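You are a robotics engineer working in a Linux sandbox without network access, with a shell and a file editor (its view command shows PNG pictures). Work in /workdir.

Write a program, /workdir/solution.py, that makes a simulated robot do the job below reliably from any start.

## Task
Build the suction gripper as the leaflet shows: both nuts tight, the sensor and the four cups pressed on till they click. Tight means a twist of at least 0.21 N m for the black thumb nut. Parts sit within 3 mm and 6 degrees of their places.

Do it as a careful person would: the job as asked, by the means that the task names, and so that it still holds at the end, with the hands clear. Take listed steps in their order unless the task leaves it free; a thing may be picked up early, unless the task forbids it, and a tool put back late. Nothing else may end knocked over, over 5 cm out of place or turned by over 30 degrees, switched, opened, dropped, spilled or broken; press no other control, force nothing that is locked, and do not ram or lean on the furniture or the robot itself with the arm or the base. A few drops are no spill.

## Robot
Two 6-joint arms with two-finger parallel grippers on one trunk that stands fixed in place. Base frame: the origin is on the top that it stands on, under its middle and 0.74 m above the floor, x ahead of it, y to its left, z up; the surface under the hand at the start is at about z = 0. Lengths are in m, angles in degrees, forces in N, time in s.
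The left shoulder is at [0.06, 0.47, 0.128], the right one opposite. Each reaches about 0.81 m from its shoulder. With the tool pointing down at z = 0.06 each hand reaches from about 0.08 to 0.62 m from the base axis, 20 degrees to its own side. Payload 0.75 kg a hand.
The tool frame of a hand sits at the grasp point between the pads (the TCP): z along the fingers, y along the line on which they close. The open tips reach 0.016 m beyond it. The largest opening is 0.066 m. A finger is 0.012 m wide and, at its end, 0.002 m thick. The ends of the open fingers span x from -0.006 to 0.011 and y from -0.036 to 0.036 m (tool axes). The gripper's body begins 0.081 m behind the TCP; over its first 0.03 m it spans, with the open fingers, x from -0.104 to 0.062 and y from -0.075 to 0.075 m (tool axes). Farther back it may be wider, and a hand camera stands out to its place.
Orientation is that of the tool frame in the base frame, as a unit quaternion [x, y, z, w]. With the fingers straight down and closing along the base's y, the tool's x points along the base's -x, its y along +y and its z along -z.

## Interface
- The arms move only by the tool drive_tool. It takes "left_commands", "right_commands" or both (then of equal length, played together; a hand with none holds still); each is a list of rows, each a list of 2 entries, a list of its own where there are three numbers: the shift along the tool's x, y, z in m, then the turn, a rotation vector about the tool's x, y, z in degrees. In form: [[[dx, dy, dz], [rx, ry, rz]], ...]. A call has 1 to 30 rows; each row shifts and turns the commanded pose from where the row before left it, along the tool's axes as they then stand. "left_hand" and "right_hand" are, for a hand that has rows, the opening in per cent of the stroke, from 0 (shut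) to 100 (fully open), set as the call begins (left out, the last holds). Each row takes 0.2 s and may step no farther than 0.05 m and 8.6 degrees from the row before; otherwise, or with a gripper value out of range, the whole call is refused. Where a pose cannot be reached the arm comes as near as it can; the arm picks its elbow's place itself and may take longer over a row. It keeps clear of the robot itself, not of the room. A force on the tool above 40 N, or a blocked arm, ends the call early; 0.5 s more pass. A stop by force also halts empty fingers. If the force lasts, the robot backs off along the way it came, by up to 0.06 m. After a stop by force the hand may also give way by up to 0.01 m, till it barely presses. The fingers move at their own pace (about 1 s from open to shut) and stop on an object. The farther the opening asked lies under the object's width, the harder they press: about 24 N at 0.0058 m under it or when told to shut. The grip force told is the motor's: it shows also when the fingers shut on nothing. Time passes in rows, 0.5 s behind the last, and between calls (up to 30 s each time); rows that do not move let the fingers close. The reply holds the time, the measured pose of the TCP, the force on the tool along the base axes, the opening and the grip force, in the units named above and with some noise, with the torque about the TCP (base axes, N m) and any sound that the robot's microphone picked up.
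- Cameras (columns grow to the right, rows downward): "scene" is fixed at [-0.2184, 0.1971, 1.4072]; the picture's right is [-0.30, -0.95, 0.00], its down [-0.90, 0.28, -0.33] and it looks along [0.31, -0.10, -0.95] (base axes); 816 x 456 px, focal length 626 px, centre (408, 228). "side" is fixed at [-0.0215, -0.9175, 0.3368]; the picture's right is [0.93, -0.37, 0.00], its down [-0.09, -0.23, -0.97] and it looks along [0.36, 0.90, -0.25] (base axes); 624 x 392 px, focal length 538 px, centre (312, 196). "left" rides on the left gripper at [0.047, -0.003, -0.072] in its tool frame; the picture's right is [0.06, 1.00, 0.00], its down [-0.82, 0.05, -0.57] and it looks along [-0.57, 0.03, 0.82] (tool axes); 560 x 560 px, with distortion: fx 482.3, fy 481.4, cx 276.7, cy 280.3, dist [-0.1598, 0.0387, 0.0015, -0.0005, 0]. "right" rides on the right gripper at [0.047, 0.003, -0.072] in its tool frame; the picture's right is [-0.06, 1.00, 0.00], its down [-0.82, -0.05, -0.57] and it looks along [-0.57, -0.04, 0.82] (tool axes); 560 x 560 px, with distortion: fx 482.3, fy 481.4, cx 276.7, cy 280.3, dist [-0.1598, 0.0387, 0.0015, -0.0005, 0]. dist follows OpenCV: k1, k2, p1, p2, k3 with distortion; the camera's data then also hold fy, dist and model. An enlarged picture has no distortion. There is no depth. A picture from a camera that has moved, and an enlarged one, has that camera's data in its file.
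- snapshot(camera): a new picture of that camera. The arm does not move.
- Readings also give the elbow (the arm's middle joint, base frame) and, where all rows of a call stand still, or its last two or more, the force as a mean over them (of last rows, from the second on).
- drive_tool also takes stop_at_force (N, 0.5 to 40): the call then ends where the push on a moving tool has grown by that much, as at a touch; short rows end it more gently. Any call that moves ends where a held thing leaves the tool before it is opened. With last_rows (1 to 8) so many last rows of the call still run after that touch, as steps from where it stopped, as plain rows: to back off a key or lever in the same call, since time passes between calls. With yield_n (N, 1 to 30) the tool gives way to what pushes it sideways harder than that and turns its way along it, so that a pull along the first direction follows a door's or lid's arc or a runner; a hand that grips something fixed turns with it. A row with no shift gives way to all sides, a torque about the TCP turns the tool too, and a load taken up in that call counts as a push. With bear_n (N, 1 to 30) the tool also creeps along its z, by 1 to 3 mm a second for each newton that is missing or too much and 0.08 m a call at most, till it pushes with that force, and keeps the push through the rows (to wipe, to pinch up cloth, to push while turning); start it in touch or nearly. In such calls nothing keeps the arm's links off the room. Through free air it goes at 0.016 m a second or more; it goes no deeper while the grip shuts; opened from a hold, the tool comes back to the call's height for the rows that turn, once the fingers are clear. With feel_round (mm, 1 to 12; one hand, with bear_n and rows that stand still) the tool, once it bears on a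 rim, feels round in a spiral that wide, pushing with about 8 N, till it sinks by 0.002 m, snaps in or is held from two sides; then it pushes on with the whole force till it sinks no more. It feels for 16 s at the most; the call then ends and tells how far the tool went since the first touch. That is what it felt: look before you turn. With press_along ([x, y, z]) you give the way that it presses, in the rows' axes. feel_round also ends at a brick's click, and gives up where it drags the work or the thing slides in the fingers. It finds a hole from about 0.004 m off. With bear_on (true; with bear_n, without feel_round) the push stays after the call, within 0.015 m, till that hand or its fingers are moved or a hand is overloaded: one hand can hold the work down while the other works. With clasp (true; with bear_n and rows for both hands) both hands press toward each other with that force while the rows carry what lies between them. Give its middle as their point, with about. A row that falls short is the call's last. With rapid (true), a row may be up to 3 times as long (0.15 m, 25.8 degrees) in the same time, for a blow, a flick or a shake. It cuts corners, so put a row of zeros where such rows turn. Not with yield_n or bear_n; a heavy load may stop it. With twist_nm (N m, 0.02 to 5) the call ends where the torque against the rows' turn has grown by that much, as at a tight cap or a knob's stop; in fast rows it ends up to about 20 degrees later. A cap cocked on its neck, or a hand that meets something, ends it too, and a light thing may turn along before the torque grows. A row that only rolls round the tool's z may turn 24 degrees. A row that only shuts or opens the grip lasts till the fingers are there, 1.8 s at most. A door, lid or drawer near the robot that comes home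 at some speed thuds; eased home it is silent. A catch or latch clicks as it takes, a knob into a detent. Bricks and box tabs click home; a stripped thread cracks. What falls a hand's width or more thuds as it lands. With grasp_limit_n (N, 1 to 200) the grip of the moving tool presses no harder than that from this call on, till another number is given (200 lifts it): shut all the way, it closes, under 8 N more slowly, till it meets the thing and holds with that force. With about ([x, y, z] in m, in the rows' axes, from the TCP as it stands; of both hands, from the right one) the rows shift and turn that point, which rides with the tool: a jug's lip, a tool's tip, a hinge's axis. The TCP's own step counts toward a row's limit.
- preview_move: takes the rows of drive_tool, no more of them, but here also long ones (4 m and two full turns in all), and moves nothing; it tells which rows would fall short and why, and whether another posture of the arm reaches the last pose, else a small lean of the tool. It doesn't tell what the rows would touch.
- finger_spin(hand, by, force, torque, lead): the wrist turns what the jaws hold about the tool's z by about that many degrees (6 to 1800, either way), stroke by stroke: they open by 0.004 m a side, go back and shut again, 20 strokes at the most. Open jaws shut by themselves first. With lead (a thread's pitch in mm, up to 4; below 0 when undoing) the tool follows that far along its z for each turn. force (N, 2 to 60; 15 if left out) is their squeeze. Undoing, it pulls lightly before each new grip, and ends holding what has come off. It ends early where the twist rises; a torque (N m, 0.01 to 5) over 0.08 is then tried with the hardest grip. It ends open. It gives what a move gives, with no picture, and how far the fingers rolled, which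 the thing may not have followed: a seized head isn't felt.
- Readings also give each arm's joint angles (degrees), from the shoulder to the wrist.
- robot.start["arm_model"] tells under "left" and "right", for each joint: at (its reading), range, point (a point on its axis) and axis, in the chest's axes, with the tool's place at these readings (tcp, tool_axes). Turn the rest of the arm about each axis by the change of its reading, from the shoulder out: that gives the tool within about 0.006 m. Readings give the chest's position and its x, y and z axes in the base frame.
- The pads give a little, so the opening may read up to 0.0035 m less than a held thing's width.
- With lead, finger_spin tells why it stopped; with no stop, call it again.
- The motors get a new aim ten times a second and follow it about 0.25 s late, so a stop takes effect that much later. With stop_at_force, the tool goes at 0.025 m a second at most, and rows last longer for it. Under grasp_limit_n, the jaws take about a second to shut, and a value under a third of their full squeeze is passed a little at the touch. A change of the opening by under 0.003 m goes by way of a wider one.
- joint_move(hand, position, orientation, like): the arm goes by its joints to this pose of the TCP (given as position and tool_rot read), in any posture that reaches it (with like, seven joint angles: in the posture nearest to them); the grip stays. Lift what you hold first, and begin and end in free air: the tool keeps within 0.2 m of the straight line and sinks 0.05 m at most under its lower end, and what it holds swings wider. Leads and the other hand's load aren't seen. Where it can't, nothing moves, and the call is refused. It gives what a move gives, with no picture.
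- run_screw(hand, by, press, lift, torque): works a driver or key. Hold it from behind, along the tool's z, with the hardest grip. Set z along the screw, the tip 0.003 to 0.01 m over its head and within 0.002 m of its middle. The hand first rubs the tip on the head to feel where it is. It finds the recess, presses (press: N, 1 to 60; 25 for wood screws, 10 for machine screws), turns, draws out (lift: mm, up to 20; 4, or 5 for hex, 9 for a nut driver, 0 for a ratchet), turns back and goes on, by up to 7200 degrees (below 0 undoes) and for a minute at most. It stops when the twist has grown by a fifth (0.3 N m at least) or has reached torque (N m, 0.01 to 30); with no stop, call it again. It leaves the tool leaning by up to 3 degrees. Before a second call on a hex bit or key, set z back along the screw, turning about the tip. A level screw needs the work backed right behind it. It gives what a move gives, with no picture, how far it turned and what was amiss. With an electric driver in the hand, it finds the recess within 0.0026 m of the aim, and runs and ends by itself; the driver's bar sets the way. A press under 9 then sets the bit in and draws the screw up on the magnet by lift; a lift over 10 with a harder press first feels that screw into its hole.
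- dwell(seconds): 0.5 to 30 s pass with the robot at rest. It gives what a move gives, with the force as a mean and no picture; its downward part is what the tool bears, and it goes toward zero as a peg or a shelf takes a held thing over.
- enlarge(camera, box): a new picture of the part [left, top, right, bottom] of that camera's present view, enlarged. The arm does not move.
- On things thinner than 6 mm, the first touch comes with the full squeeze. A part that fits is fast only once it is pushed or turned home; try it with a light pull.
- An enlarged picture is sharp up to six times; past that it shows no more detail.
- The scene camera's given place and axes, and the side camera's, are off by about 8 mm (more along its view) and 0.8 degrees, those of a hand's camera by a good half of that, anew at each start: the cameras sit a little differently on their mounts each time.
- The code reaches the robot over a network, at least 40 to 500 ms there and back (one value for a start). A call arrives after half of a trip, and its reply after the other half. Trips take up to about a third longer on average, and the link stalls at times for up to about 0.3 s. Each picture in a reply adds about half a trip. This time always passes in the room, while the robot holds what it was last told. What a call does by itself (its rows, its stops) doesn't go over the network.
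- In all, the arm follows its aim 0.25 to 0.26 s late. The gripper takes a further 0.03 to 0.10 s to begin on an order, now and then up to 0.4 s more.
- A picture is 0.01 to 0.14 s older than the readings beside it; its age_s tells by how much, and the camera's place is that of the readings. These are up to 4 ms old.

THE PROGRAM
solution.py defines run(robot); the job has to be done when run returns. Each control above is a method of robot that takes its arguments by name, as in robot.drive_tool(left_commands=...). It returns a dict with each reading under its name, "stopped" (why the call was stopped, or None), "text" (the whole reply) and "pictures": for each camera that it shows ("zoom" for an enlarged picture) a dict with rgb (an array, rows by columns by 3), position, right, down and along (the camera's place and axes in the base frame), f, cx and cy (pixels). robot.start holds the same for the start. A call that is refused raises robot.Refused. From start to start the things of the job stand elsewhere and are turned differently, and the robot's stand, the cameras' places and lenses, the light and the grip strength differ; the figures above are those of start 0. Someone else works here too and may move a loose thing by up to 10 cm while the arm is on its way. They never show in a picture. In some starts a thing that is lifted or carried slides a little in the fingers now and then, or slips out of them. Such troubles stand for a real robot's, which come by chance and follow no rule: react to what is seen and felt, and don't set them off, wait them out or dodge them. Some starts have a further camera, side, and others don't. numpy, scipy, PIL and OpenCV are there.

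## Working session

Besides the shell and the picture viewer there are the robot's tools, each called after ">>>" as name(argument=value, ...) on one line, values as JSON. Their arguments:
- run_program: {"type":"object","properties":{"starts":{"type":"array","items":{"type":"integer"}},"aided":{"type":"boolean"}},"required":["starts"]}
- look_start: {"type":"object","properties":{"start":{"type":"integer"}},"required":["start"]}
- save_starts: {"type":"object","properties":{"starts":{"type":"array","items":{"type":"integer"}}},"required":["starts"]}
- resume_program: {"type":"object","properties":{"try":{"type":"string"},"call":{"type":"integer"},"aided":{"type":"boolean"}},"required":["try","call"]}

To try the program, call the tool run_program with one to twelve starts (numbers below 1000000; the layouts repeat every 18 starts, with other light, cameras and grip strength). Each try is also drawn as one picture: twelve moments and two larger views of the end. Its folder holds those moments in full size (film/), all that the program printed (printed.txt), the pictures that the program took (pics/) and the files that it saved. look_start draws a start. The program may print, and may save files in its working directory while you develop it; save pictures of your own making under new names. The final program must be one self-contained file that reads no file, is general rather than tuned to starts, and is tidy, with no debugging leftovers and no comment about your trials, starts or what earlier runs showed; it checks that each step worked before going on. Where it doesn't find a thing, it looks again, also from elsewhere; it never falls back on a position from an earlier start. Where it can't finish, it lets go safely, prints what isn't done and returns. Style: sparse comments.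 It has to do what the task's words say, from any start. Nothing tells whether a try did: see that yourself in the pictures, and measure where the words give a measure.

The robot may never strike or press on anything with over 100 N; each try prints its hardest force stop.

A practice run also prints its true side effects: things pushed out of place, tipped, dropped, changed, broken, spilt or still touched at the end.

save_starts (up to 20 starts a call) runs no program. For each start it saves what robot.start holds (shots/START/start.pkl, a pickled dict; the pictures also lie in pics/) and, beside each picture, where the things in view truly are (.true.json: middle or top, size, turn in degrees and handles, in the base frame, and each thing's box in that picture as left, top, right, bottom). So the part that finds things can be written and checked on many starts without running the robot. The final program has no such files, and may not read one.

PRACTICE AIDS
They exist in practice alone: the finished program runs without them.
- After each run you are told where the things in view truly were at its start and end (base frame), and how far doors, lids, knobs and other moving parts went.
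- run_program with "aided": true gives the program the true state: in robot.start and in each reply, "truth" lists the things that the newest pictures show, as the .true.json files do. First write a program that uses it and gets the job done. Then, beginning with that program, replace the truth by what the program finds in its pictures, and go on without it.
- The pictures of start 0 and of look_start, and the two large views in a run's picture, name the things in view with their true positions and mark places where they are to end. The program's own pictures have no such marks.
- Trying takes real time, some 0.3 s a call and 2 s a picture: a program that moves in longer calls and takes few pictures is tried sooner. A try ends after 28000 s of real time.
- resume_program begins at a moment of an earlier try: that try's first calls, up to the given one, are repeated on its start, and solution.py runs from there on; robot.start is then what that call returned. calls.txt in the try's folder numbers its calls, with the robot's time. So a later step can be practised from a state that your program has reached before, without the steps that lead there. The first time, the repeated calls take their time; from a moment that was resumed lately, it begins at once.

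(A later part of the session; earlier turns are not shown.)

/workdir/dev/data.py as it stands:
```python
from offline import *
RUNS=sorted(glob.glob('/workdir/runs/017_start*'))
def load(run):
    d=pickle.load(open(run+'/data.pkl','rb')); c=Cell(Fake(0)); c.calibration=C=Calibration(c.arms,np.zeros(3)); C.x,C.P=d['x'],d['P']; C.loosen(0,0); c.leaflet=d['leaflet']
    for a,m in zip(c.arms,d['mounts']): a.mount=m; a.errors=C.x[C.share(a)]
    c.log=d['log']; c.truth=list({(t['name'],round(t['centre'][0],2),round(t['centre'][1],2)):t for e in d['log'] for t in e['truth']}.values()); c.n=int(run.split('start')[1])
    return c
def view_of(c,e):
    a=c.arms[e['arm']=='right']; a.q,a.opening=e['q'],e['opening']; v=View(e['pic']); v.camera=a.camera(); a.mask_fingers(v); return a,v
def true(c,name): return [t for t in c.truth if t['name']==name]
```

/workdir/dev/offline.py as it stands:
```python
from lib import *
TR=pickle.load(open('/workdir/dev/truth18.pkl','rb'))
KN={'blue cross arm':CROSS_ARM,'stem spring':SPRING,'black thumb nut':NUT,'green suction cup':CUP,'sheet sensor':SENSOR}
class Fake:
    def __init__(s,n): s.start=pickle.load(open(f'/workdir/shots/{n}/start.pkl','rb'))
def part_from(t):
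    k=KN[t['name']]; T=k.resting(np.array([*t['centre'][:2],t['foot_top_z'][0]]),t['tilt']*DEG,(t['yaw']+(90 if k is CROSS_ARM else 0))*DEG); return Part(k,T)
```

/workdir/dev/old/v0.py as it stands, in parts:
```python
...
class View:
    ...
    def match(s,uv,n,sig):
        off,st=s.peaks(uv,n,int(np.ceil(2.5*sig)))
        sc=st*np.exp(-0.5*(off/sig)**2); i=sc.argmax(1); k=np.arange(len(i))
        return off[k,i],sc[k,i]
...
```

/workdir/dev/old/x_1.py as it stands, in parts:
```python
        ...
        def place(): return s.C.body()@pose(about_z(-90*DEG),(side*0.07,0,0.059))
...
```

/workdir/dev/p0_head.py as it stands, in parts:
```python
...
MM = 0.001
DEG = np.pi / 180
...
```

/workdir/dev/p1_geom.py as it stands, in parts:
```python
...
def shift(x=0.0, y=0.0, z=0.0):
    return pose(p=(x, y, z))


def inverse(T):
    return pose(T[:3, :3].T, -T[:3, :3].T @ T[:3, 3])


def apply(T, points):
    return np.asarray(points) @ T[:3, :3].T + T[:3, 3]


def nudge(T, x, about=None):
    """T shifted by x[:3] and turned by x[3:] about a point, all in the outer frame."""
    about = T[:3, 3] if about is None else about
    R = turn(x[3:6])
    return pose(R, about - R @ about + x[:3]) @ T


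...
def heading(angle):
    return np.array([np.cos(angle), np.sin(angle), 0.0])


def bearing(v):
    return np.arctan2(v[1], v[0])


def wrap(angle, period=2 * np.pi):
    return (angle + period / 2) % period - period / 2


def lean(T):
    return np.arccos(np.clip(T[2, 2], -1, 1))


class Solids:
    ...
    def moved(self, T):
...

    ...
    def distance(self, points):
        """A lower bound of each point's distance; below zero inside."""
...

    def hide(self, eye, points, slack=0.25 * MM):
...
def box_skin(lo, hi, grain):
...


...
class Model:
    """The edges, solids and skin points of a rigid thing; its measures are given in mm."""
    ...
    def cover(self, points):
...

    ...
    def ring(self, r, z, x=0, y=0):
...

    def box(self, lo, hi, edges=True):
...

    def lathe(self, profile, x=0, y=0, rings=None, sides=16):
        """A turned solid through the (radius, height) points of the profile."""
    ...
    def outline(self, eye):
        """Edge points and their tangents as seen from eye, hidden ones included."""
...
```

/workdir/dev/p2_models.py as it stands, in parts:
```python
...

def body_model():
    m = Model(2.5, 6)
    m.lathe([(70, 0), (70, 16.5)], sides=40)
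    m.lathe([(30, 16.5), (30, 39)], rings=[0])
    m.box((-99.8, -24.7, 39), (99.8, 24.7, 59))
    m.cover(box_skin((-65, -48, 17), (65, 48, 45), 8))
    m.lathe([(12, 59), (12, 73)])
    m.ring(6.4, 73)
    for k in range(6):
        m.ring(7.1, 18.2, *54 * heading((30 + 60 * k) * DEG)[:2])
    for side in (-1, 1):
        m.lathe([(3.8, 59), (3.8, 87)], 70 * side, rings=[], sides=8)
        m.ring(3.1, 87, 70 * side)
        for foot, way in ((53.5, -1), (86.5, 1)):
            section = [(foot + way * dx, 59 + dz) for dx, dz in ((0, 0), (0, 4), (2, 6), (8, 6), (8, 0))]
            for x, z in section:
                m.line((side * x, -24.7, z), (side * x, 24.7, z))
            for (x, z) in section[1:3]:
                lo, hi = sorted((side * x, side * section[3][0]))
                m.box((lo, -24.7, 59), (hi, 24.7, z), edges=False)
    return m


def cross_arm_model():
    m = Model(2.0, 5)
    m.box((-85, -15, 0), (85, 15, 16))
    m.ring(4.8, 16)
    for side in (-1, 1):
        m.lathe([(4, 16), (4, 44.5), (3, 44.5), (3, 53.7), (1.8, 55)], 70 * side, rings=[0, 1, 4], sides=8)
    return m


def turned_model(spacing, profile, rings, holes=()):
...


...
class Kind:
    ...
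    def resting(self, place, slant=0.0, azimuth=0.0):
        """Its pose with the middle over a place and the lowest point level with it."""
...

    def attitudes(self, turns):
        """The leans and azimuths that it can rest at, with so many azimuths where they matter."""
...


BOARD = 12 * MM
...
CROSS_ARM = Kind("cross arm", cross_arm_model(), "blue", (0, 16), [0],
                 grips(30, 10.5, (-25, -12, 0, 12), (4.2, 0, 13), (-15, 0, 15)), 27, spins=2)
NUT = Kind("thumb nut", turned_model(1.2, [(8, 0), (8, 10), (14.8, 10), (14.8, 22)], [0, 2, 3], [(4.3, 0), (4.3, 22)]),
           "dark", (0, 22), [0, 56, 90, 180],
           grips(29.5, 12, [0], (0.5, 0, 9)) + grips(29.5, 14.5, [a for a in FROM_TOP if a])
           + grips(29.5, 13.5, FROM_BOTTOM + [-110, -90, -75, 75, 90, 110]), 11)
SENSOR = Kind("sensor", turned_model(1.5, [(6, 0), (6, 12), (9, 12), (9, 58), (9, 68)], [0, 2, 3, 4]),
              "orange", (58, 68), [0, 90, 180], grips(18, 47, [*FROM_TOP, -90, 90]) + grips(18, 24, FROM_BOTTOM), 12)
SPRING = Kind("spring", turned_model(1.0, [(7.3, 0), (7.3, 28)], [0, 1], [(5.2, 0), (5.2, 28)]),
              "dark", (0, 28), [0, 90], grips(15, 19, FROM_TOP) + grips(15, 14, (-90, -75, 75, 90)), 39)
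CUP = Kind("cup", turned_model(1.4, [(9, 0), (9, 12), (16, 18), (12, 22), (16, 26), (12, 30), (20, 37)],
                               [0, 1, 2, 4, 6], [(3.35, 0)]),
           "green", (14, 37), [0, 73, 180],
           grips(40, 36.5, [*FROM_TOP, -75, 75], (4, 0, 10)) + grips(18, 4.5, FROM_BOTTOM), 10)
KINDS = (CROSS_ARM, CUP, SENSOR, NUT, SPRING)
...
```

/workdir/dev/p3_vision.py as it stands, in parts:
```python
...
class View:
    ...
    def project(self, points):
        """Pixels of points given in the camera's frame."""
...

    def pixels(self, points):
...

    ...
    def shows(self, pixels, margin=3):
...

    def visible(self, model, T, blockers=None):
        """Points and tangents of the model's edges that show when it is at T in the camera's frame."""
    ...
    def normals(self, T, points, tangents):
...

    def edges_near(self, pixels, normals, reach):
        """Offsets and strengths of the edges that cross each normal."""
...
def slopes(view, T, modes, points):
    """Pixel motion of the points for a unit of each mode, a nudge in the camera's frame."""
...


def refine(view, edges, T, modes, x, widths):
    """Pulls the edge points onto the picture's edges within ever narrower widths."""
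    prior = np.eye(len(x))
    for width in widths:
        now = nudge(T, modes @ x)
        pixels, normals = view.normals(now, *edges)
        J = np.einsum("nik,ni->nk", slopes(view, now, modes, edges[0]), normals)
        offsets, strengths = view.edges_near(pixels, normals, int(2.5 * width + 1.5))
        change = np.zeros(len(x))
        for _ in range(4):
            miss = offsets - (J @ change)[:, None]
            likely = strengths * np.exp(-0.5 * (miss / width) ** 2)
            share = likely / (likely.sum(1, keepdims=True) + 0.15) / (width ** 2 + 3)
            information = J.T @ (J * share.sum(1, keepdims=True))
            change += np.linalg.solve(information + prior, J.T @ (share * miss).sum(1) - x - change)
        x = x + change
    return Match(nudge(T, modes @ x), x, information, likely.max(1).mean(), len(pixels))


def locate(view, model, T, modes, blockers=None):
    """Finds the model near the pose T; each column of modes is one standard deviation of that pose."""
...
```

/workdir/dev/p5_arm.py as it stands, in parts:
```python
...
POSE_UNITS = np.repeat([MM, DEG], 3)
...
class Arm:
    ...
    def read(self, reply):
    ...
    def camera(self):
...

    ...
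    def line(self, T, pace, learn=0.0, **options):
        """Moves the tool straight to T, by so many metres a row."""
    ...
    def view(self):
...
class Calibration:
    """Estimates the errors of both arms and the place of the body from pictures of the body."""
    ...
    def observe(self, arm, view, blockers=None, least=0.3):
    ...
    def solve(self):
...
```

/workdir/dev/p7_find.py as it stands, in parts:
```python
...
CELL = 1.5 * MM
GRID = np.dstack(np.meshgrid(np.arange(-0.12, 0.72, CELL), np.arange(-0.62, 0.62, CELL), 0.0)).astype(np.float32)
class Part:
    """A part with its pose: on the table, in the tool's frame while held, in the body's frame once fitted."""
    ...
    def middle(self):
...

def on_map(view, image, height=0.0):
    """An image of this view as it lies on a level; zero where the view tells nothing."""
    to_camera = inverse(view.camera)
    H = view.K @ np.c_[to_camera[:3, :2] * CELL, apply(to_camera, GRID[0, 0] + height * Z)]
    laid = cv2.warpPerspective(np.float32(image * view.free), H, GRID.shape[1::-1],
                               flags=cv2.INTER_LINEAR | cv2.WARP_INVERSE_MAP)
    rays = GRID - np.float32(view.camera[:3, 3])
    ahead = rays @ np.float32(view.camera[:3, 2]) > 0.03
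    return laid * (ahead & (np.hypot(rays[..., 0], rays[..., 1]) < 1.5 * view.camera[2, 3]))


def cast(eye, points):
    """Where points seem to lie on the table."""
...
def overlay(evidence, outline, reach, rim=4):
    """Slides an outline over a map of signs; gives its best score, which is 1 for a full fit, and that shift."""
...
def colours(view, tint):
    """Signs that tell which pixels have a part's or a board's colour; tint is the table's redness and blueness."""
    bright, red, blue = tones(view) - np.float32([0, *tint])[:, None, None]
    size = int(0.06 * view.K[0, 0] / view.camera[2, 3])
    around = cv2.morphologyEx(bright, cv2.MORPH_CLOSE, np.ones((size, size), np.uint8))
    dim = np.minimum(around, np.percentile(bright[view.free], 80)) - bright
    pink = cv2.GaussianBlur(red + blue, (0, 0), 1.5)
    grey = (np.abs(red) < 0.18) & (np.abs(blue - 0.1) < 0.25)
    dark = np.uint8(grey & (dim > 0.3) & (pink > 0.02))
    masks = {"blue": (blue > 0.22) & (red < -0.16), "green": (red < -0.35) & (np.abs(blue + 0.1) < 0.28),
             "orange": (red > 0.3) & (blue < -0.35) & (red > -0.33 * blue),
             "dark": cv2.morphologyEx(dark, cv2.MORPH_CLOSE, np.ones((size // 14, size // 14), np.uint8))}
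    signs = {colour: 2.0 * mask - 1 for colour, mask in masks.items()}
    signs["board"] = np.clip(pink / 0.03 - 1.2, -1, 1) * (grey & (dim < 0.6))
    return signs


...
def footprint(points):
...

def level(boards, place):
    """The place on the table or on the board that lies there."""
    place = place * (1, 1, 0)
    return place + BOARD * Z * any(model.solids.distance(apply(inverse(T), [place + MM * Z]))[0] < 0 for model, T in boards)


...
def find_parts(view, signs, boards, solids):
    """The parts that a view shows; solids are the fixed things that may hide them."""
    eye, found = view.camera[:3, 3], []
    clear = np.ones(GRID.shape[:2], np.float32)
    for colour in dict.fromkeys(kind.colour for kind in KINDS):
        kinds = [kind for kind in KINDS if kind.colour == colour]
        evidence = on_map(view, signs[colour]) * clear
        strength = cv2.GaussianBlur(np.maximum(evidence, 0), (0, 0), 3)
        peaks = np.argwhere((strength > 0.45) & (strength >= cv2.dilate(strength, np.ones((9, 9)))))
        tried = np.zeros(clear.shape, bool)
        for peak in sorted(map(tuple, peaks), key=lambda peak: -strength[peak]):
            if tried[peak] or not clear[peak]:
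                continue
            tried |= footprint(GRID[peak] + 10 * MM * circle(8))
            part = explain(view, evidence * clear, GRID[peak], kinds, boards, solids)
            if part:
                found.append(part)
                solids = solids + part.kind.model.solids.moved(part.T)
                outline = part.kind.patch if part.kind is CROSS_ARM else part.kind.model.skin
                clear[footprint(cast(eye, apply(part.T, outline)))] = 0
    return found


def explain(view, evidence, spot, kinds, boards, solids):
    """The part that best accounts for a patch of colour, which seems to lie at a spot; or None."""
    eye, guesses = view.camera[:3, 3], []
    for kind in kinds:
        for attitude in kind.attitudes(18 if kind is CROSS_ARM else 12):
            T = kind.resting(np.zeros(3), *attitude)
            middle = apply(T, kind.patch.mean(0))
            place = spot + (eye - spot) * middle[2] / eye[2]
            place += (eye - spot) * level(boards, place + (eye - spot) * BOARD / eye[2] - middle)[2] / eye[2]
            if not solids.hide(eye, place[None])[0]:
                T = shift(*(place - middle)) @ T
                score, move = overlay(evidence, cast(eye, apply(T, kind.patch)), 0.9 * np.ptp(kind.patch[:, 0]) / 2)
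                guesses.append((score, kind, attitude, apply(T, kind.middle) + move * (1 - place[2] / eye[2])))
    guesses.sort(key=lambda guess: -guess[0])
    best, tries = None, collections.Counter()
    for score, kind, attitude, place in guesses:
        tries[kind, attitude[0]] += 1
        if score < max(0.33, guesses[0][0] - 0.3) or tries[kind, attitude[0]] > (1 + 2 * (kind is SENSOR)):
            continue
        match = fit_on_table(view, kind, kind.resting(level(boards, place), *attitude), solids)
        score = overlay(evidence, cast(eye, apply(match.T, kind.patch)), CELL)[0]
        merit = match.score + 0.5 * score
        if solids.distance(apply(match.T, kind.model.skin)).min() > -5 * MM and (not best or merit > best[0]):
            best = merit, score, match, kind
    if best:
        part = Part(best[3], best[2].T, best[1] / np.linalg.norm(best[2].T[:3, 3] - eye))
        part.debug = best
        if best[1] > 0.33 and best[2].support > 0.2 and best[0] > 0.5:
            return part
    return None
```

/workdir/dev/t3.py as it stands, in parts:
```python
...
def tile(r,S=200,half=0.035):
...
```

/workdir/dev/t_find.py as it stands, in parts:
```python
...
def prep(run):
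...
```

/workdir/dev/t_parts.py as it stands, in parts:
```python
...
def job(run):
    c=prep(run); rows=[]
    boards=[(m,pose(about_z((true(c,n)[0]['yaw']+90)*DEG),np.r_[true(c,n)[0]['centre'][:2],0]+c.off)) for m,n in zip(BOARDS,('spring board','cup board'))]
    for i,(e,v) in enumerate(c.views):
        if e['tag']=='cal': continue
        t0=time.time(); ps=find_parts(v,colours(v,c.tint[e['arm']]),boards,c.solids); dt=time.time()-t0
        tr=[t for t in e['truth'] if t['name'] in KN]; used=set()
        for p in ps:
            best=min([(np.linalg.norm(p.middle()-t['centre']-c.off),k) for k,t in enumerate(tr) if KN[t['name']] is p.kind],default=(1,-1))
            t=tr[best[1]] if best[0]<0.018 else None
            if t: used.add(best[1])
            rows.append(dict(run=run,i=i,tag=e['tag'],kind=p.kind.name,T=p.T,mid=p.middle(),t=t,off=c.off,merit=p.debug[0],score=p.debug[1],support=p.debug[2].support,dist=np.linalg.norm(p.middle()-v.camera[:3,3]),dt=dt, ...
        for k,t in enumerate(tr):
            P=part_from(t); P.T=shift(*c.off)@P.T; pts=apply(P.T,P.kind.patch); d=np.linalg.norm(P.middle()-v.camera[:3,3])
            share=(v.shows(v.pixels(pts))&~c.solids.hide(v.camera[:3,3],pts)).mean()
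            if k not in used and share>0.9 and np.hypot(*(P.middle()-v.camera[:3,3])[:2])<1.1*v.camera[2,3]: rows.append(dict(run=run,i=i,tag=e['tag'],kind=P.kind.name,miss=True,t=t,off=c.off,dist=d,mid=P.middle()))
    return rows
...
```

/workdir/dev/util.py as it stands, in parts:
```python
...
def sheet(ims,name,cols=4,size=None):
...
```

View /workdir/pics/a.png

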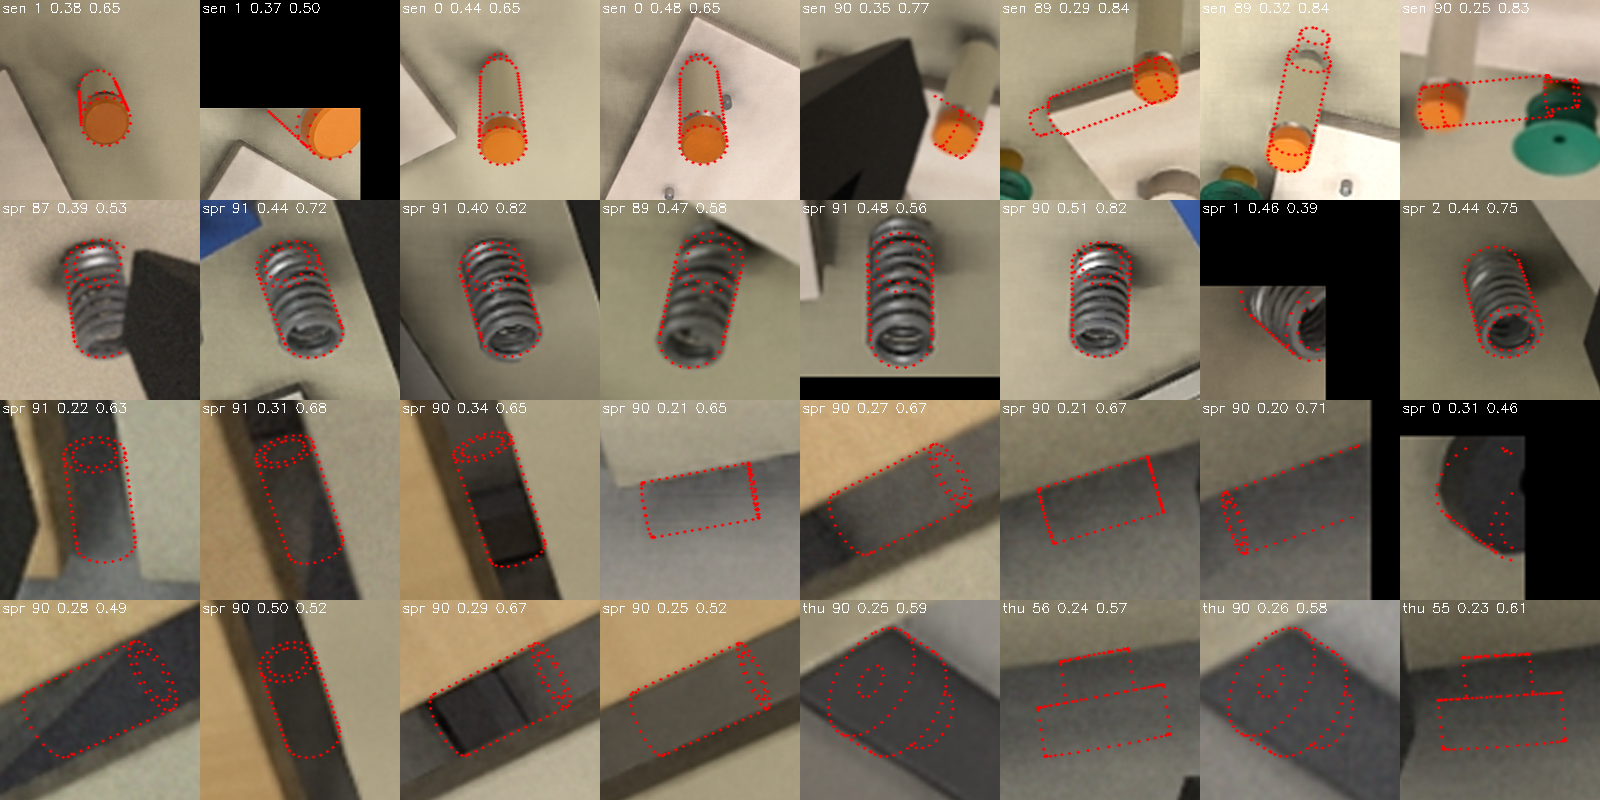

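```bash
cd /workdir/dev; cat > shape.py <<'E'
from t_find import *
def fit_shape(make,p,items,free,rounds=5,prior=2.0):
    """items: [view,T_cam,modes,blockers]"""
    p=dict(p); xs=[np.zeros(it[2].shape[1]) for it in items]; p0=dict(p)
    for rd in range(rounds):
        m=make(**p); ms=[make(**{**p,k:p[k]+1e-4}) for k in free]; A=np.eye(len(free))/prior**2; b=np.array([p0[k]-p[k] for k in free])/prior**2; sup=[]; width=[2,1.5,1.2,1,1,1,1,1][rd]
        for i,(v,T,modes,bl) in enumerate(items):
            now=nudge(T,modes@xs[i]); e=v.visible(m,now,bl)
            if len(e[0])<20: continue
            mt=refine(v,e,T,modes,xs[i],(2,1.3,1)); xs[i]=mt.x; now=mt.T; sup.append(mt.support); eye=inverse(now)[:3,3]
            P,t=m.outline(eye); seen=apply(now,P); keep=v.shows(v.project(seen))&~m.solids.hide(eye,P)
            if bl: keep&=~bl.hide(np.zeros(3),seen)
            px,n=v.normals(now,P[keep],t[keep]); Jp=np.einsum('nik,ni->nk',slopes(v,now,modes,P[keep]),n)
            try: Js=np.stack([((v.project(apply(now,k.outline(eye)[0][keep]))-px)*n).sum(1)/1e-4 for k in ms],1)
            except Exception: continue
            o,s=v.edges_near(px,n,int(2.5*width+1.5)); l=s*np.exp(-0.5*(o/width)**2); sh=l/(l.sum(1,keepdims=True)+0.15)/(width**2+3); w=sh.sum(1); r=(sh*o).sum(1)
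            App=Jp.T@(Jp*w[:,None])+np.eye(len(xs[i])); Asp=Js.T@(Jp*w[:,None]); K=Asp@np.linalg.inv(App)
            A+=Js.T@(Js*w[:,None])-K@Asp.T; b+=Js.T@r-K@(Jp.T@r-xs[i])
        d=np.linalg.solve(A,b)*1.3
        for k,x in zip(free,d): p[k]+=x
        if rd in(0,rounds-1): print('  support',round(np.mean(sup),3),len(sup))
    print('  ',{k:(round(float(p[k]),2),round(float(s),2)) for k,s in zip(free,np.sqrt(np.diag(np.linalg.inv(A))))})
    return p,xs
E
cat > t_body.py <<'E'
from shape import *
def body(R=70,z0=0,zf=16.5,rh=30,L=99.8,W=24.7,zb=39,zt=60,rs=12,zs=74,rhole=6.4,rb=7.1,zbolt=18.2,db=54,rstud=3.8,rtop=3.1,ztop=87,h1=4,h2=6,f1=53.5,f2=86.5,wr=24.7,w1=2,w2=8):
    m = Model(2.5, 60)
    m.lathe([(R, z0), (R, zf)], sides=40)
    m.lathe([(rh, zf), (rh, zb)], rings=[0])
    m.box((-L, -W, zb), (L, W, zt))
    m.lathe([(rs, zt), (rs, zs)])
    m.ring(rhole, zs)
    for k in range(6): m.ring(rb, zbolt, *db * heading((30 + 60 * k) * DEG)[:2])
    for side in (-1, 1):
        m.lathe([(rstud, zt), (rstud, ztop)], 70 * side, rings=[], sides=8)
        m.ring(rtop, ztop, 70 * side)
        for foot, way in ((f1, -1), (f2, 1)):
            section = [(foot + way * dx, zt + dz) for dx, dz in ((0, 0), (0, h1), (w1, h2), (w2, h2), (w2, 0))]
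            for x, z in section: m.line((side * x, -wr, z), (side * x, wr, z))
            for (x, z) in section[1:3]:
                lo, hi = sorted((side * x, side * section[3][0])); m.box((lo, -wr, zt), (hi, wr, z), edges=False)
    return m
import inspect
p={k:v.default+0.013 for k,v in inspect.signature(body).parameters.items()}; p.update(zt=60,zb=40.013,zf=17.51,zbolt=19.21,z0=0.5)
items=[]
for run in RUNS:
    c=load(run)
    for e in c.log:
        if e['tag']=='cal':
            a,v=view_of(c,e); items.append([v,inverse(v.camera)@c.body()@shift(z=-MM),np.diag(POSE_UNITS*[3,3,3,1,1,1]),None])
fit_shape(body,p,items,[k for k in p if k not in('zt','R')],8)
E
time python3 t_body.py
```

```text
  support 0.465 72
  support 0.588 72
   {'z0': (3.72, 1.45), 'zf': (16.34, 0.06), 'rh': (29.4, 0.04), 'L': (99.69, 0.05), 'W': (24.53, 0.01), 'zb': (40.31, 0.08), 'rs': (11.84, 0.02), 'zs': (74.3, 0.05), 'rhole': (6.34, 0.03), 'rb': (7.25, 0.02), 'zbolt': (19.13, 0.08), 'db': (54.15, 0.04), 'rstud': (3.97, 0.02), 'rtop': (2.93, 0.04), 'ztop': (87.43, 0.09), 'h1': (2.82, 0.06), 'h2': (5.91, 0.04), 'f1': (54.5, 0.03), 'f2': (85.77, 0.03), 'wr': (24.71, 2.0), 'w1': (2.01, 0.02), 'w2': (7.9, 0.02)}
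real	0m28.584s
user	0m20.900s
sys	0m7.647s
```

```bash
cd /workdir/dev; python3 - <<'E'
s=open('p2_models.py').read()
a=s.index('def body_model'); b=s.index('def cross_arm_model')
s=s[:a]+'''def body_model():
    m = Model(2.5, 6)
    m.lathe([(70, 0), (70, 16)], rings=[1], sides=40)
    m.lathe([(29.5, 16), (29.5, 40)], rings=[0])
    m.box((-99.7, -24.6, 40), (99.7, 24.6, 59.7))
    m.cover(box_skin((-65, -48, 17), (65, 48, 45), 8))
    m.lathe([(11.85, 59.7), (11.85, 74)])
    m.ring(6.35, 74)
    for k in range(6):
        m.ring(7.25, 18.8, *54.1 * heading((30 + 60 * k) * DEG)[:2])
    for side in (-1, 1):
        m.lathe([(4, 59.7), (4, 86), (3, 87)], 70 * side, rings=[2], sides=8)
        for foot, way in ((54.4, -1), (85.7, 1)):
            section = [(foot + way * dx, z) for dx, z in ((0, 59.7), (0, 62.6), (2, 65.6), (7.9, 65.6), (7.9, 59.7))]
            for x, z in section:
                m.line((side * x, -24.6, z), (side * x, 24.6, z))
            for (x, z) in section[1:3]:
                lo, hi = sorted((side * x, side * section[3][0]))
                m.box((lo, -24.6, 59.7), (hi, 24.6, z), edges=False)
    return m


'''+s[b:]
open('p2_models.py','w').write(s)
E
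cat > recal.py <<'E'
from data import *
for run in RUNS:
    c=load(run); b=c.body(); C=c.calibration=Calibration(c.arms,np.r_[b[:2,3],bearing(b[:3,0])]); sup=[]
    for a in c.arms: a.errors=a.errors*0
    for e in c.log:
        if e['tag']=='cal': a,v=view_of(c,e); m=C.observe(a,v); sup.append(m.support)
    d=pickle.load(open(run+'/data.pkl','rb')); d['x'],d['P']=C.x,C.P; pickle.dump(d,open(run+'/data.pkl','wb')); print(c.n,np.array(sup),(c.body()[:2,3]-true(c,'gripper body')[0]['centre'][:2])/MM)
E
python3 recal.py
cat > t_shape.py <<'E'
from shape import *
import inspect
def arm(L=85,W=15,z0=0,H=16,rh=4.8,r1=4,z1=44.5,r2=3,z2=53.7,r3=1.8,z3=55,d=70):
    m = Model(2.0, 50); m.box((-L,-W,z0),(L,W,H)); m.ring(rh,H)
    for side in (-1, 1): m.lathe([(r1, H), (r1, z1), (r2, z1), (r2, z2), (r3, z3)], d * side, rings=[0, 1, 4], sides=8)
    return m
def nut(r0=8,z0=0,z1=10,R=14.8,H=22,rh=4.3): return turned_model(1.2,[(r0,z0),(r0,z1),(R,z1),(R,H)],[0,2,3],[(rh,z0),(rh,H)])
def sensor(r0=6,z1=12,R=9,z2=58,z3=61,Rc=9,H=68): return turned_model(1.5,[(r0,0),(r0,z1),(R,z1),(R,z2),(Rc,z2),(Rc,z3),(Rc,H)],[0,2,3,5,6])
def spring(R=7.3,z0=0,H=28,rh=5.2): return turned_model(1.0,[(R,z0),(R,H)],[0,1],[(rh,z0),(rh,H)])
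def cup(r0=9,z0=0,z1=12,r2=16,z2=18,r3=12,z3=22,r4=16,z4=26,r5=12,z5=30,R=20,H=37,rh=3.35): return turned_model(1.4,[(r0,z0),(r0,z1),(r2,z2),(r3,z3),(r4,z4),(r5,z5),(R,H)],[0,1,2,4,6],[(rh,z0)])
S={CROSS_ARM:(arm,['d','H']),NUT:(nut,[]),SENSOR:(sensor,['r0']),SPRING:(spring,[]),CUP:(cup,['r3','z3','r5','z5'])}
items={k:[] for k in S}; A=lambda v:np.kron(np.eye(2),v.camera[:3,:3].T)
for run in RUNS:
    c=prep(run)
    for e,v in c.views:
        if e['tag']!='near': continue
        for t in e['truth']:
            if t['name'] in KN and t['tilt'] in(0,180):
                P=part_from(t); P.T=shift(*c.off)@P.T
                if np.linalg.norm(P.middle()-v.camera[:3,3])<0.25 and v.shows(v.pixels(apply(P.T,P.kind.model.skin))).mean()>0.9:
                    m=locate(v,P.kind.model,inverse(v.camera)@P.T,A(v)*[3,3,.2,.3,.3,2]*POSE_UNITS,c.solids.moved(inverse(v.camera)))
                    if m.support>0.25: items[P.kind].append([v,m.T,A(v)*[3,3,.15,.3,.3,2]*POSE_UNITS,c.solids.moved(inverse(v.camera))])
pickle.dump(0,open('/tmp/x','wb'))
for k,(f,fixed) in S.items():
    print(k.name); p={n:v.default+0.013 for n,v in inspect.signature(f).parameters.items()}; p,xs=fit_shape(f,p,items[k],[n for n in p if n not in fixed],7)
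    dz=[]
    for (v,T,modes,bl),x in zip(items[k],xs):
        T=nudge(T,modes@x); mt=refine(v,v.visible(f(**p),T,bl),T,A(v)*[9,9,9,.3,.3,2]*POSE_UNITS,np.zeros(6),(2,1.3,1,1)); dz.append(mt.x[2]*9)
    print('   dz',np.mean(dz).round(2),np.std(dz).round(2))
E
time python3 t_shape.py
```

```text
19 [0.56 0.6  0.59 0.61 0.63 0.6 ] [3.04 1.83]
20 [0.6  0.56 0.63 0.63 0.57 0.6 ] [-7.54 -2.76]
21 [0.56 0.62 0.59 0.58 0.61 0.57] [-0.96  3.18]
22 [0.61 0.57 0.62 0.57 0.53 0.58] [-8.39  0.89]
23 [0.6  0.51 0.56 0.56 0.61 0.56] [-8.48 -4.52]
25 [0.62 0.59 0.66 0.52 0.53 0.49] [ 2.52 -2.23]
27 [0.58 0.57 0.58 0.63 0.69 0.62] [-0.48 -0.7 ]
28 [0.56 0.51 0.58 0.58 0.61 0.56] [-3.58 -1.62]
29 [0.62 0.56 0.63 0.61 0.61 0.6 ] [-5.96  0.77]
31 [0.62 0.58 0.64 0.61 0.63 0.57] [0.44 0.38]
34 [0.63 0.62 0.56 0.58 0.57 0.59] [-3.26  0.46]
35 [0.56 0.61 0.56 0.56 0.54 0.58] [-5.43  4.6 ]
cross arm
  support 0.529 11
  support 0.543 11
   {'L': (85.07, 0.07), 'W': (15.07, 0.02), 'z0': (0.31, 0.13), 'rh': (4.74, 0.08), 'r1': (3.79, 0.04), 'z1': (44.37, 0.24), 'r2': (2.97, 0.08), 'z2': (52.93, 0.67), 'r3': (1.8, 0.11), 'z3': (54.25, 0.21)}
   dz -0.81 0.8
thumb nut
  support 0.552 33
  support 0.559 33
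   {'r0': (8.15, 0.06), 'z0': (-0.29, 0.24), 'z1': (9.85, 0.22), 'R': (14.74, 0.02), 'H': (22.0, 0.2), 'rh': (4.27, 0.03)}
   dz -0.02 0.66
sensor
  support 0.388 14
  support 0.548 14
   {'z1': (13.88, 0.29), 'R': (8.85, 0.03), 'z2': (57.65, 0.23), 'z3': (60.13, 0.23), 'Rc': (8.37, 0.03), 'H': (67.67, 0.2)}
   dz -0.05 0.53
spring
  support 0.441 59
  support 0.473 59
   {'R': (7.09, 0.03), 'z0': (2.58, 0.65), 'H': (27.81, 0.55), 'rh': (5.36, 0.03)}
   dz -0.8 2.55
cup
  support 0.629 62
  support 0.659 62
   {'r0': (8.94, 0.04), 'z0': (0.13, 0.2), 'z1': (11.74, 0.32), 'r2': (15.72, 0.03), 'z2': (17.67, 0.19), 'r4': (15.46, 0.05), 'z4': (26.37, 0.21), 'R': (19.99, 0.02), 'H': (36.97, 0.14), 'rh': (3.17, 0.1)}
   dz 0.01 0.43
real	1m5.640s
user	0m44.398s
sys	0m21.213s
```

```bash
cd /workdir/dev; python3 - <<'E'
s=open('p2_models.py').read()
s=s.replace("m.lathe([(4, 16), (4, 44.5), (3, 44.5), (3, 53.7), (1.8, 55)]","m.lathe([(3.85, 16), (3.85, 44.6), (3, 44.6), (3, 53.4), (1.8, 54.6)]")
s=s.replace("turned_model(1.2, [(8, 0), (8, 10), (14.8, 10), (14.8, 22)], [0, 2, 3], [(4.3, 0), (4.3, 22)])","turned_model(1.2, [(8.1, 0), (8.1, 10), (14.75, 10), (14.75, 22)], [0, 2, 3], [(4.3, 0), (4.3, 22)])")
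s=s.replace('''turned_model(1.5, [(6, 0), (6, 12), (9, 12), (9, 58), (9, 68)], [0, 2, 3, 4]),
              "orange", (58, 68),''','''turned_model(1.5, [(6, 0), (6, 12.5), (8.85, 12.5), (8.85, 57.7), (8.4, 60.1), (8.4, 67.7)],
                                     [0, 2, 3, 4, 5]),
              "orange", (60, 68),''')
s=s.replace("turned_model(1.0, [(7.3, 0), (7.3, 28)], [0, 1], [(5.2, 0), (5.2, 28)])","turned_model(1.0, [(7.15, 0), (7.15, 28)], [0, 1], [(5.35, 0), (5.35, 28)])")
s=s.replace('''[(9, 0), (9, 12), (16, 18), (12, 22), (16, 26), (12, 30), (20, 37)],
                               [0, 1, 2, 4, 6], [(3.35, 0)])''','''[(8.95, 0), (8.95, 11.8), (15.7, 17.7), (12, 22), (15.5, 26.4), (12, 30), (20, 37)],
                               [0, 1, 2, 4, 6], [(3.2, 0)])''')
open('p2_models.py','w').write(s)
s=open('p7_find.py').read()
s=s.replace("pink = cv2.GaussianBlur(red + blue, (0, 0), 1.5)","pink = cv2.GaussianBlur(blue + 0.4 * red, (0, 0), 1.5)")
s=s.replace("clear = np.ones(GRID.shape[:2], np.float32)","clear = np.ones(GRID.shape[:2], np.float32)")
s=s.replace("if not solids.hide(eye, place[None])[0]:","if on_table(place) and not solids.hide(eye, place[None])[0]:")
s=s.replace("def on_map(",'''def on_table(places):
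    return (np.abs(places[..., :2] - (0.28, 0)) < (0.32, 0.545)).all(-1)


def on_map(''')
s=s.replace("merit = match.score + 0.5 * score","merit = match.score + 0.5 * score + 0.06 * (attitude[0] == 0)")
s=s.replace("best[1] > 0.33 and best[2].support > 0.2 and best[0] > 0.5","best[1] > 0.33 and best[2].support > 0.3 and best[0] > 0.55")
open('p7_find.py','w').write(s)
E
python3 -c "
from offline import *
P=np.array([t['centre'] for n in range(18) for t in TR[n] if t['name'] in KN]); print(P.min(0),P.max(0))
P=np.array([t['centre'] for n in range(18) for t in TR[n] if 'board' in t['name']]); print(P.min(0),P.max(0))"
python3 t_find.py | cut -d'}' -f2 | tail -3; time python3 t_parts.py
cat > t4.py <<'E'
from t3 import *
A=[r for r in rows if 'T' in r and (not r['t'] or abs(wrap(lean(r['T'])-r['t']['tilt']*DEG,np.pi if r['kind']=='spring' else 7))>0.3)]; B=[r for r in rows if 'miss' in r]
sheet([tile(r,160,half=0.045 if r['kind'] in('sensor','cross arm') else 0.03) for r in A[:30]+B[:10]],'a',10)
E
python3 t4.py
```

```text
[ 0.04 -0.44  0.01] [0.53 0.5  0.05]
[ 0.23 -0.3   0.01] [0.39 0.41 0.01]
 ['0.77 [-1.  1.] 0 (-90.0)', '0.83 [-0. -0.] 0 (-90.0)'] 1.8s
 ['0.75 [-1.  4.] 2 (-95.0)', '0.75 [-7.  0.] 0 (-90.0)'] 1.9s
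 ['0.69 [ 5. -4.] -1 (-95.0)', '0.77 [-1. -3.] 0 (-99.0)'] 2.2s
sweep cross arm ok 58 lean 0 miss 2 fp 0 sup [0.55 0.63 0.7 ]  sc [0.39 0.71 0.88] 
sweep cup ok 110 lean 0 miss 0 fp 0 sup [0.56 0.64 0.78]  sc [0.42 0.84 0.91] 
sweep sensor ok 21 lean 0 miss 3 fp 1 sup [0.44 0.55 0.66] [0.5 0.5 0.5] sc [0.61 0.69 0.73] [0.57 0.57 0.57]
sweep thumb nut ok 50 lean 0 miss 1 fp 0 sup [0.51 0.62 0.7 ]  sc [0.41 0.76 0.88] 
sweep spring ok 101 lean 6 miss 1 fp 5 sup [0.35 0.49 0.64] [0.31 0.36 0.49] sc [0.41 0.62 0.75] [0.39 0.46 0.73]
near cross arm ok 49 lean 0 miss 0 fp 0 sup [0.52 0.58 0.71]  sc [0.42 0.69 0.81] 
near cup ok 89 lean 0 miss 0 fp 0 sup [0.56 0.66 0.77]  sc [0.46 0.9  0.94] 
near sensor ok 15 lean 0 miss 2 fp 2 sup [0.45 0.55 0.61] [0.32 0.4  0.49] sc [0.55 0.8  0.84] [0.34 0.42 0.5 ]
near thumb nut ok 46 lean 0 miss 1 fp 0 sup [0.5  0.58 0.63]  sc [0.4  0.8  0.87] 
near spring ok 88 lean 2 miss 3 fp 4 sup [0.35 0.46 0.57] [0.31 0.34 0.35] sc [0.45 0.68 0.8 ] [0.4  0.44 0.51]
time 1.4937631207079582
real	3m23.546s
user	6m26.655s
sys	0m11.459s
```

View /workdir/pics/a.png

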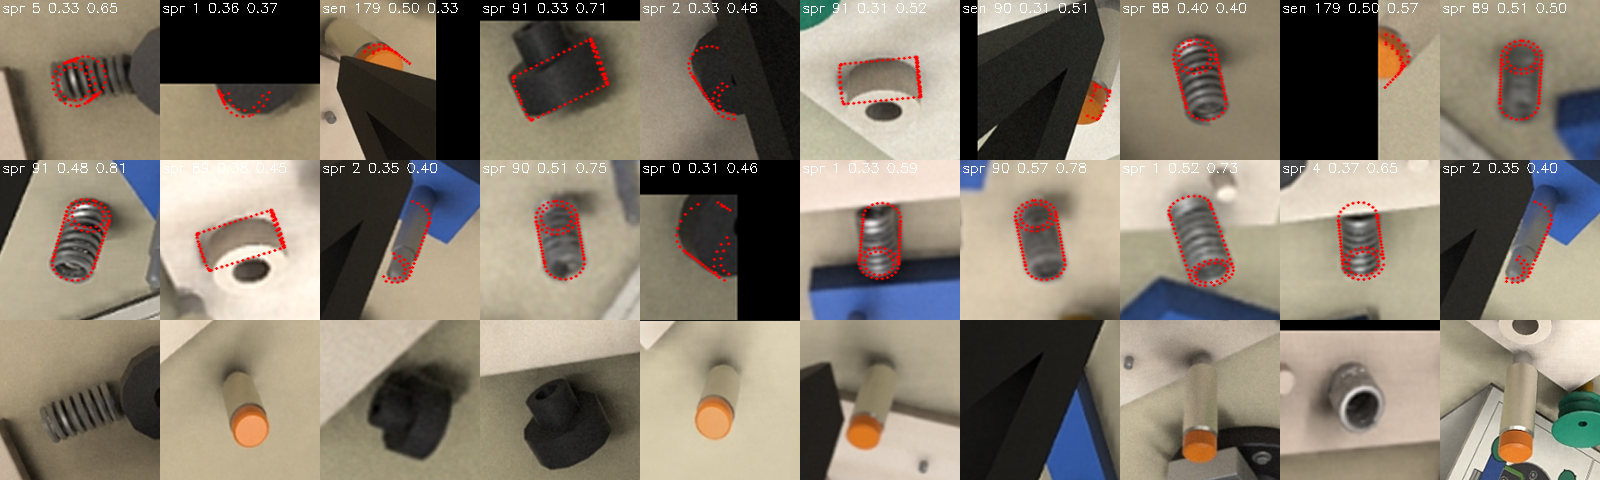

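```bash
cd /workdir/dev; python3 - <<'E'
s=open('p7_find.py').read()
s=s.replace("dim = np.minimum(around, np.percentile(bright[view.free], 80)) - bright","dim = around - bright")
s=s.replace('"orange": (red > 0.3) & (blue < -0.35) & (red > -0.33 * blue)','"orange": (red > 0.2) & (blue < -0.12) & (red > -0.33 * blue)')
a=s.index('def level(boards')
s=s[:a]+'''def levels(boards, place):
    """The heights of what may lie under a place."""
    gap = min([model.solids.distance(apply(inverse(T), [place * (1, 1, 0) + BOARD / 2 * Z]))[0] for model, T in boards],
              default=1)
    return [0.0] * (gap > -5 * MM) + [BOARD] * (gap < 5 * MM)


def fit_on_table(view, model, T, solids, across=2.5, yaw=8):
    """Fits a thing that rests near the pose T; the match's pose is given in the base frame."""
    to_camera = inverse(view.camera)
    modes = np.kron(np.eye(2), to_camera[:3, :3]) * [across, across, 1.2, 1.5, 1.5, yaw] * POSE_UNITS
    match = locate(view, model, to_camera @ T, modes, solids.moved(to_camera))
    match.T = view.camera @ match.T
    return match


def share_shown(view, part, solids):
    points = apply(part.T, part.kind.patch * 0.9 + part.kind.patch.mean(0) * 0.1)
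    points = np.vstack([points, (points + points[::-1]) / 2])
    return (view.shows(view.pixels(points)) & ~solids.hide(view.camera[:3, 3], points, 2 * MM)).mean()


def find_parts(view, signs, boards, solids):
    """The parts that a view shows; solids are the fixed things that may hide them."""
    eye, found = view.camera[:3, 3], []
    clear = np.ones(GRID.shape[:2], np.float32)
    for colour in dict.fromkeys(kind.colour for kind in KINDS):
        kinds = [kind for kind in KINDS if kind.colour == colour]
        evidence = on_map(view, signs[colour])
        spots, tried = peaks(evidence * clear), []
        while spots:
            spot = spots.pop()
            if any(np.linalg.norm(spot - other) < 9 * MM for other in tried):
                continue
            tried.append(spot)
            part = explain(view, evidence * clear, spot, kinds, boards, solids)
            if part:
                found.append(part)
                solids = solids + part.kind.model.solids.moved(part.T)
                for planes in [part.kind.patch] if part.kind is CROSS_ARM else [part.kind.model.skin]:
                    clear[footprint(cast(eye, apply(part.T, planes)))] = 0
                spots = peaks(evidence * clear)
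    return found


def peaks(evidence):
    """The spots where a colour lies thickest, the thickest last."""
    strength = cv2.GaussianBlur(np.maximum(evidence, 0), (0, 0), 3)
    tops = (strength > 0.45) & (strength >= cv2.dilate(strength, np.ones((9, 9))))
    return list(GRID[tops][np.argsort(strength[tops])])


def explain(view, evidence, spot, kinds, boards, solids):
    """The part that best accounts for a patch of colour, which seems to lie at a spot; or None."""
    eye, guesses = view.camera[:3, 3], []
    for kind, height in itertools.product(kinds, (0.0, BOARD)):
        for slant, azimuth in kind.attitudes(18 if kind is CROSS_ARM else 12):
            T = kind.resting(height * Z, slant, azimuth)
            middle = apply(T, kind.patch.mean(0))
            place = spot + (eye - spot) * middle[2] / eye[2]
            T = shift(*(place - middle)) @ T
            if on_table(place) and height in levels(boards, apply(T, kind.middle)) and not solids.hide(eye, place[None])[0]:
                score, move = overlay(evidence, cast(eye, apply(T, kind.patch)), 0.45 * np.ptp(kind.patch[:, 0]))
                guesses.append((score + 0.1 * (slant == 0), kind, slant, shift(*move * (1 - place[2] / eye[2])) @ T))
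    guesses.sort(key=lambda guess: -guess[0])
    best, least, tries = None, 0.55, collections.Counter()
    for score, kind, slant, T in guesses:
        tries[kind, slant] += 1
        if score < max(0.33, guesses[0][0] - 0.3) or least > 1.02 and slant > 0:
            continue
        if tries[kind, slant] <= (2 if kind is CROSS_ARM else 4):
            match = fit_on_table(view, kind.model, T, solids)
            score = overlay(evidence, cast(eye, apply(match.T, kind.patch)), CELL)[0]
            merit = match.score + 0.5 * score + 0.06 * (slant == 0)
            inside = solids.distance(apply(match.T, kind.model.skin)).min() < -5 * MM
            if merit > least and match.support > 0.3 and score > 0.33 and not inside:
                sight = eye - apply(match.T, kind.middle)
                best, least = Part(kind, match.T, score * sight[2] ** 2 / np.linalg.norm(sight) ** 3), merit
                best.debug = merit, score, match
    if best and share_shown(view, best, solids) > (0.4 if best.kind is CROSS_ARM else 0.8):
        return best
    return None
'''
s=s.replace('''                for planes in [part.kind.patch] if part.kind is CROSS_ARM else [part.kind.model.skin]:
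                    clear[footprint(cast(eye, apply(part.T, planes)))] = 0
''','''                outline = part.kind.patch if part.kind is CROSS_ARM else part.kind.model.skin
                clear[footprint(cast(eye, apply(part.T, outline)))] = 0
''')
open('p7_find.py','w').write(s)
s=open('t_parts.py').read()
s=s.replace("boards,c.solids); dt","boards,sum((m.solids.moved(T) for m,T in boards),c.solids)); dt")
open('t_parts.py','w').write(s)
E
time python3 t_parts.py; python3 t4.py
```

```text
multiprocessing.pool.RemoteTraceback: 
"""
Traceback (most recent call last):
  File "/workdir/dev/t_parts.py", line 8, in job
    t0=time.time(); ps=find_parts(v,colours(v,c.tint[e['arm']]),boards,sum((m.solids.moved(T) for m,T in boards),c.solids)); dt=time.time()-t0
                       ~~~~~~~~~~^^^^^^^^^^^^^^^^^^^^^^^^^^^^^^^^^^^^^^^^^^^^^^^^^^^^^^^^^^^^^^^^^^^^^^^^^^^^^^^^^^^^^^^^^^
  File "/workdir/dev/p7_find.py", line 132, in find_parts
    part = explain(view, evidence * clear, spot, kinds, boards, solids)
  File "/workdir/dev/p7_find.py", line 158, in explain
    if on_table(place) and height in levels(boards, apply(T, kind.middle)) and not solids.hide(eye, place[None])[0]:
                                     ~~~~~~^^^^^^^^^^^^^^^^^^^^^^^^^^^^^^^
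  File "/workdir/dev/p7_find.py", line 101, in levels
    return [0.0] * (gap > -5 * MM) + [BOARD] * (gap < 5 * MM)
           ~~~~~~^~~~~~~~~~~~~~~~~
TypeError: can't multiply sequence by non-int of type 'numpy.bool'
"""

The above exception was the direct cause of the following exception:

Traceback (most recent call last):
  File "/workdir/dev/t_parts.py", line 21, in <module>
    rows=sum(mp.Pool(2).map(job,RUNS),[]); pickle.dump(rows,open('/tmp/rows.pkl','wb'))
             ~~~~~~~~~~~~~~^^^^^^^^^^
TypeError: can't multiply sequence by non-int of type 'numpy.bool'

real	0m8.394s
user	0m7.929s
sys	0m7.874s
```

View /workdir/pics/a.png

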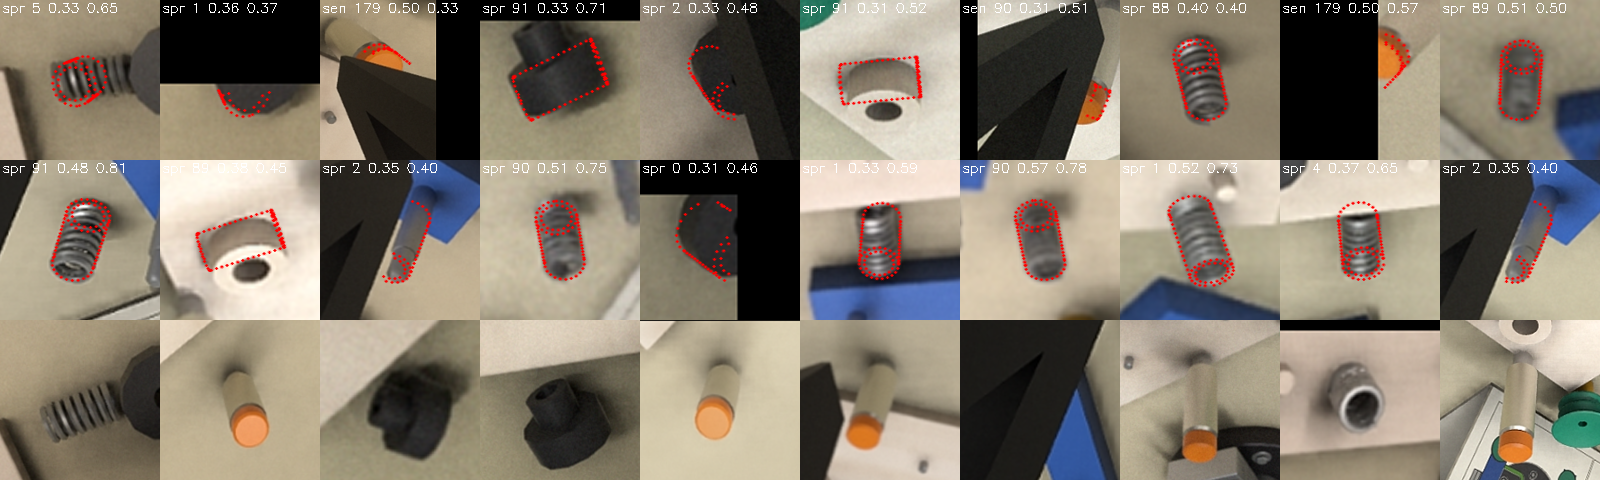

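```bash
cd /workdir/dev; python3 - <<'E'
s=open('p7_find.py').read()
s=s.replace("return [0.0] * (gap > -5 * MM) + [BOARD] * (gap < 5 * MM)","return [0.0] if gap > 5 * MM else [BOARD] if gap < -5 * MM else [0.0, BOARD]")
open('p7_find.py','w').write(s)
E
(time python3 t_parts.py; python3 t4.py) > /tmp/parts.txt 2>&1 &
sleep 1; echo started
```

```text
started
```

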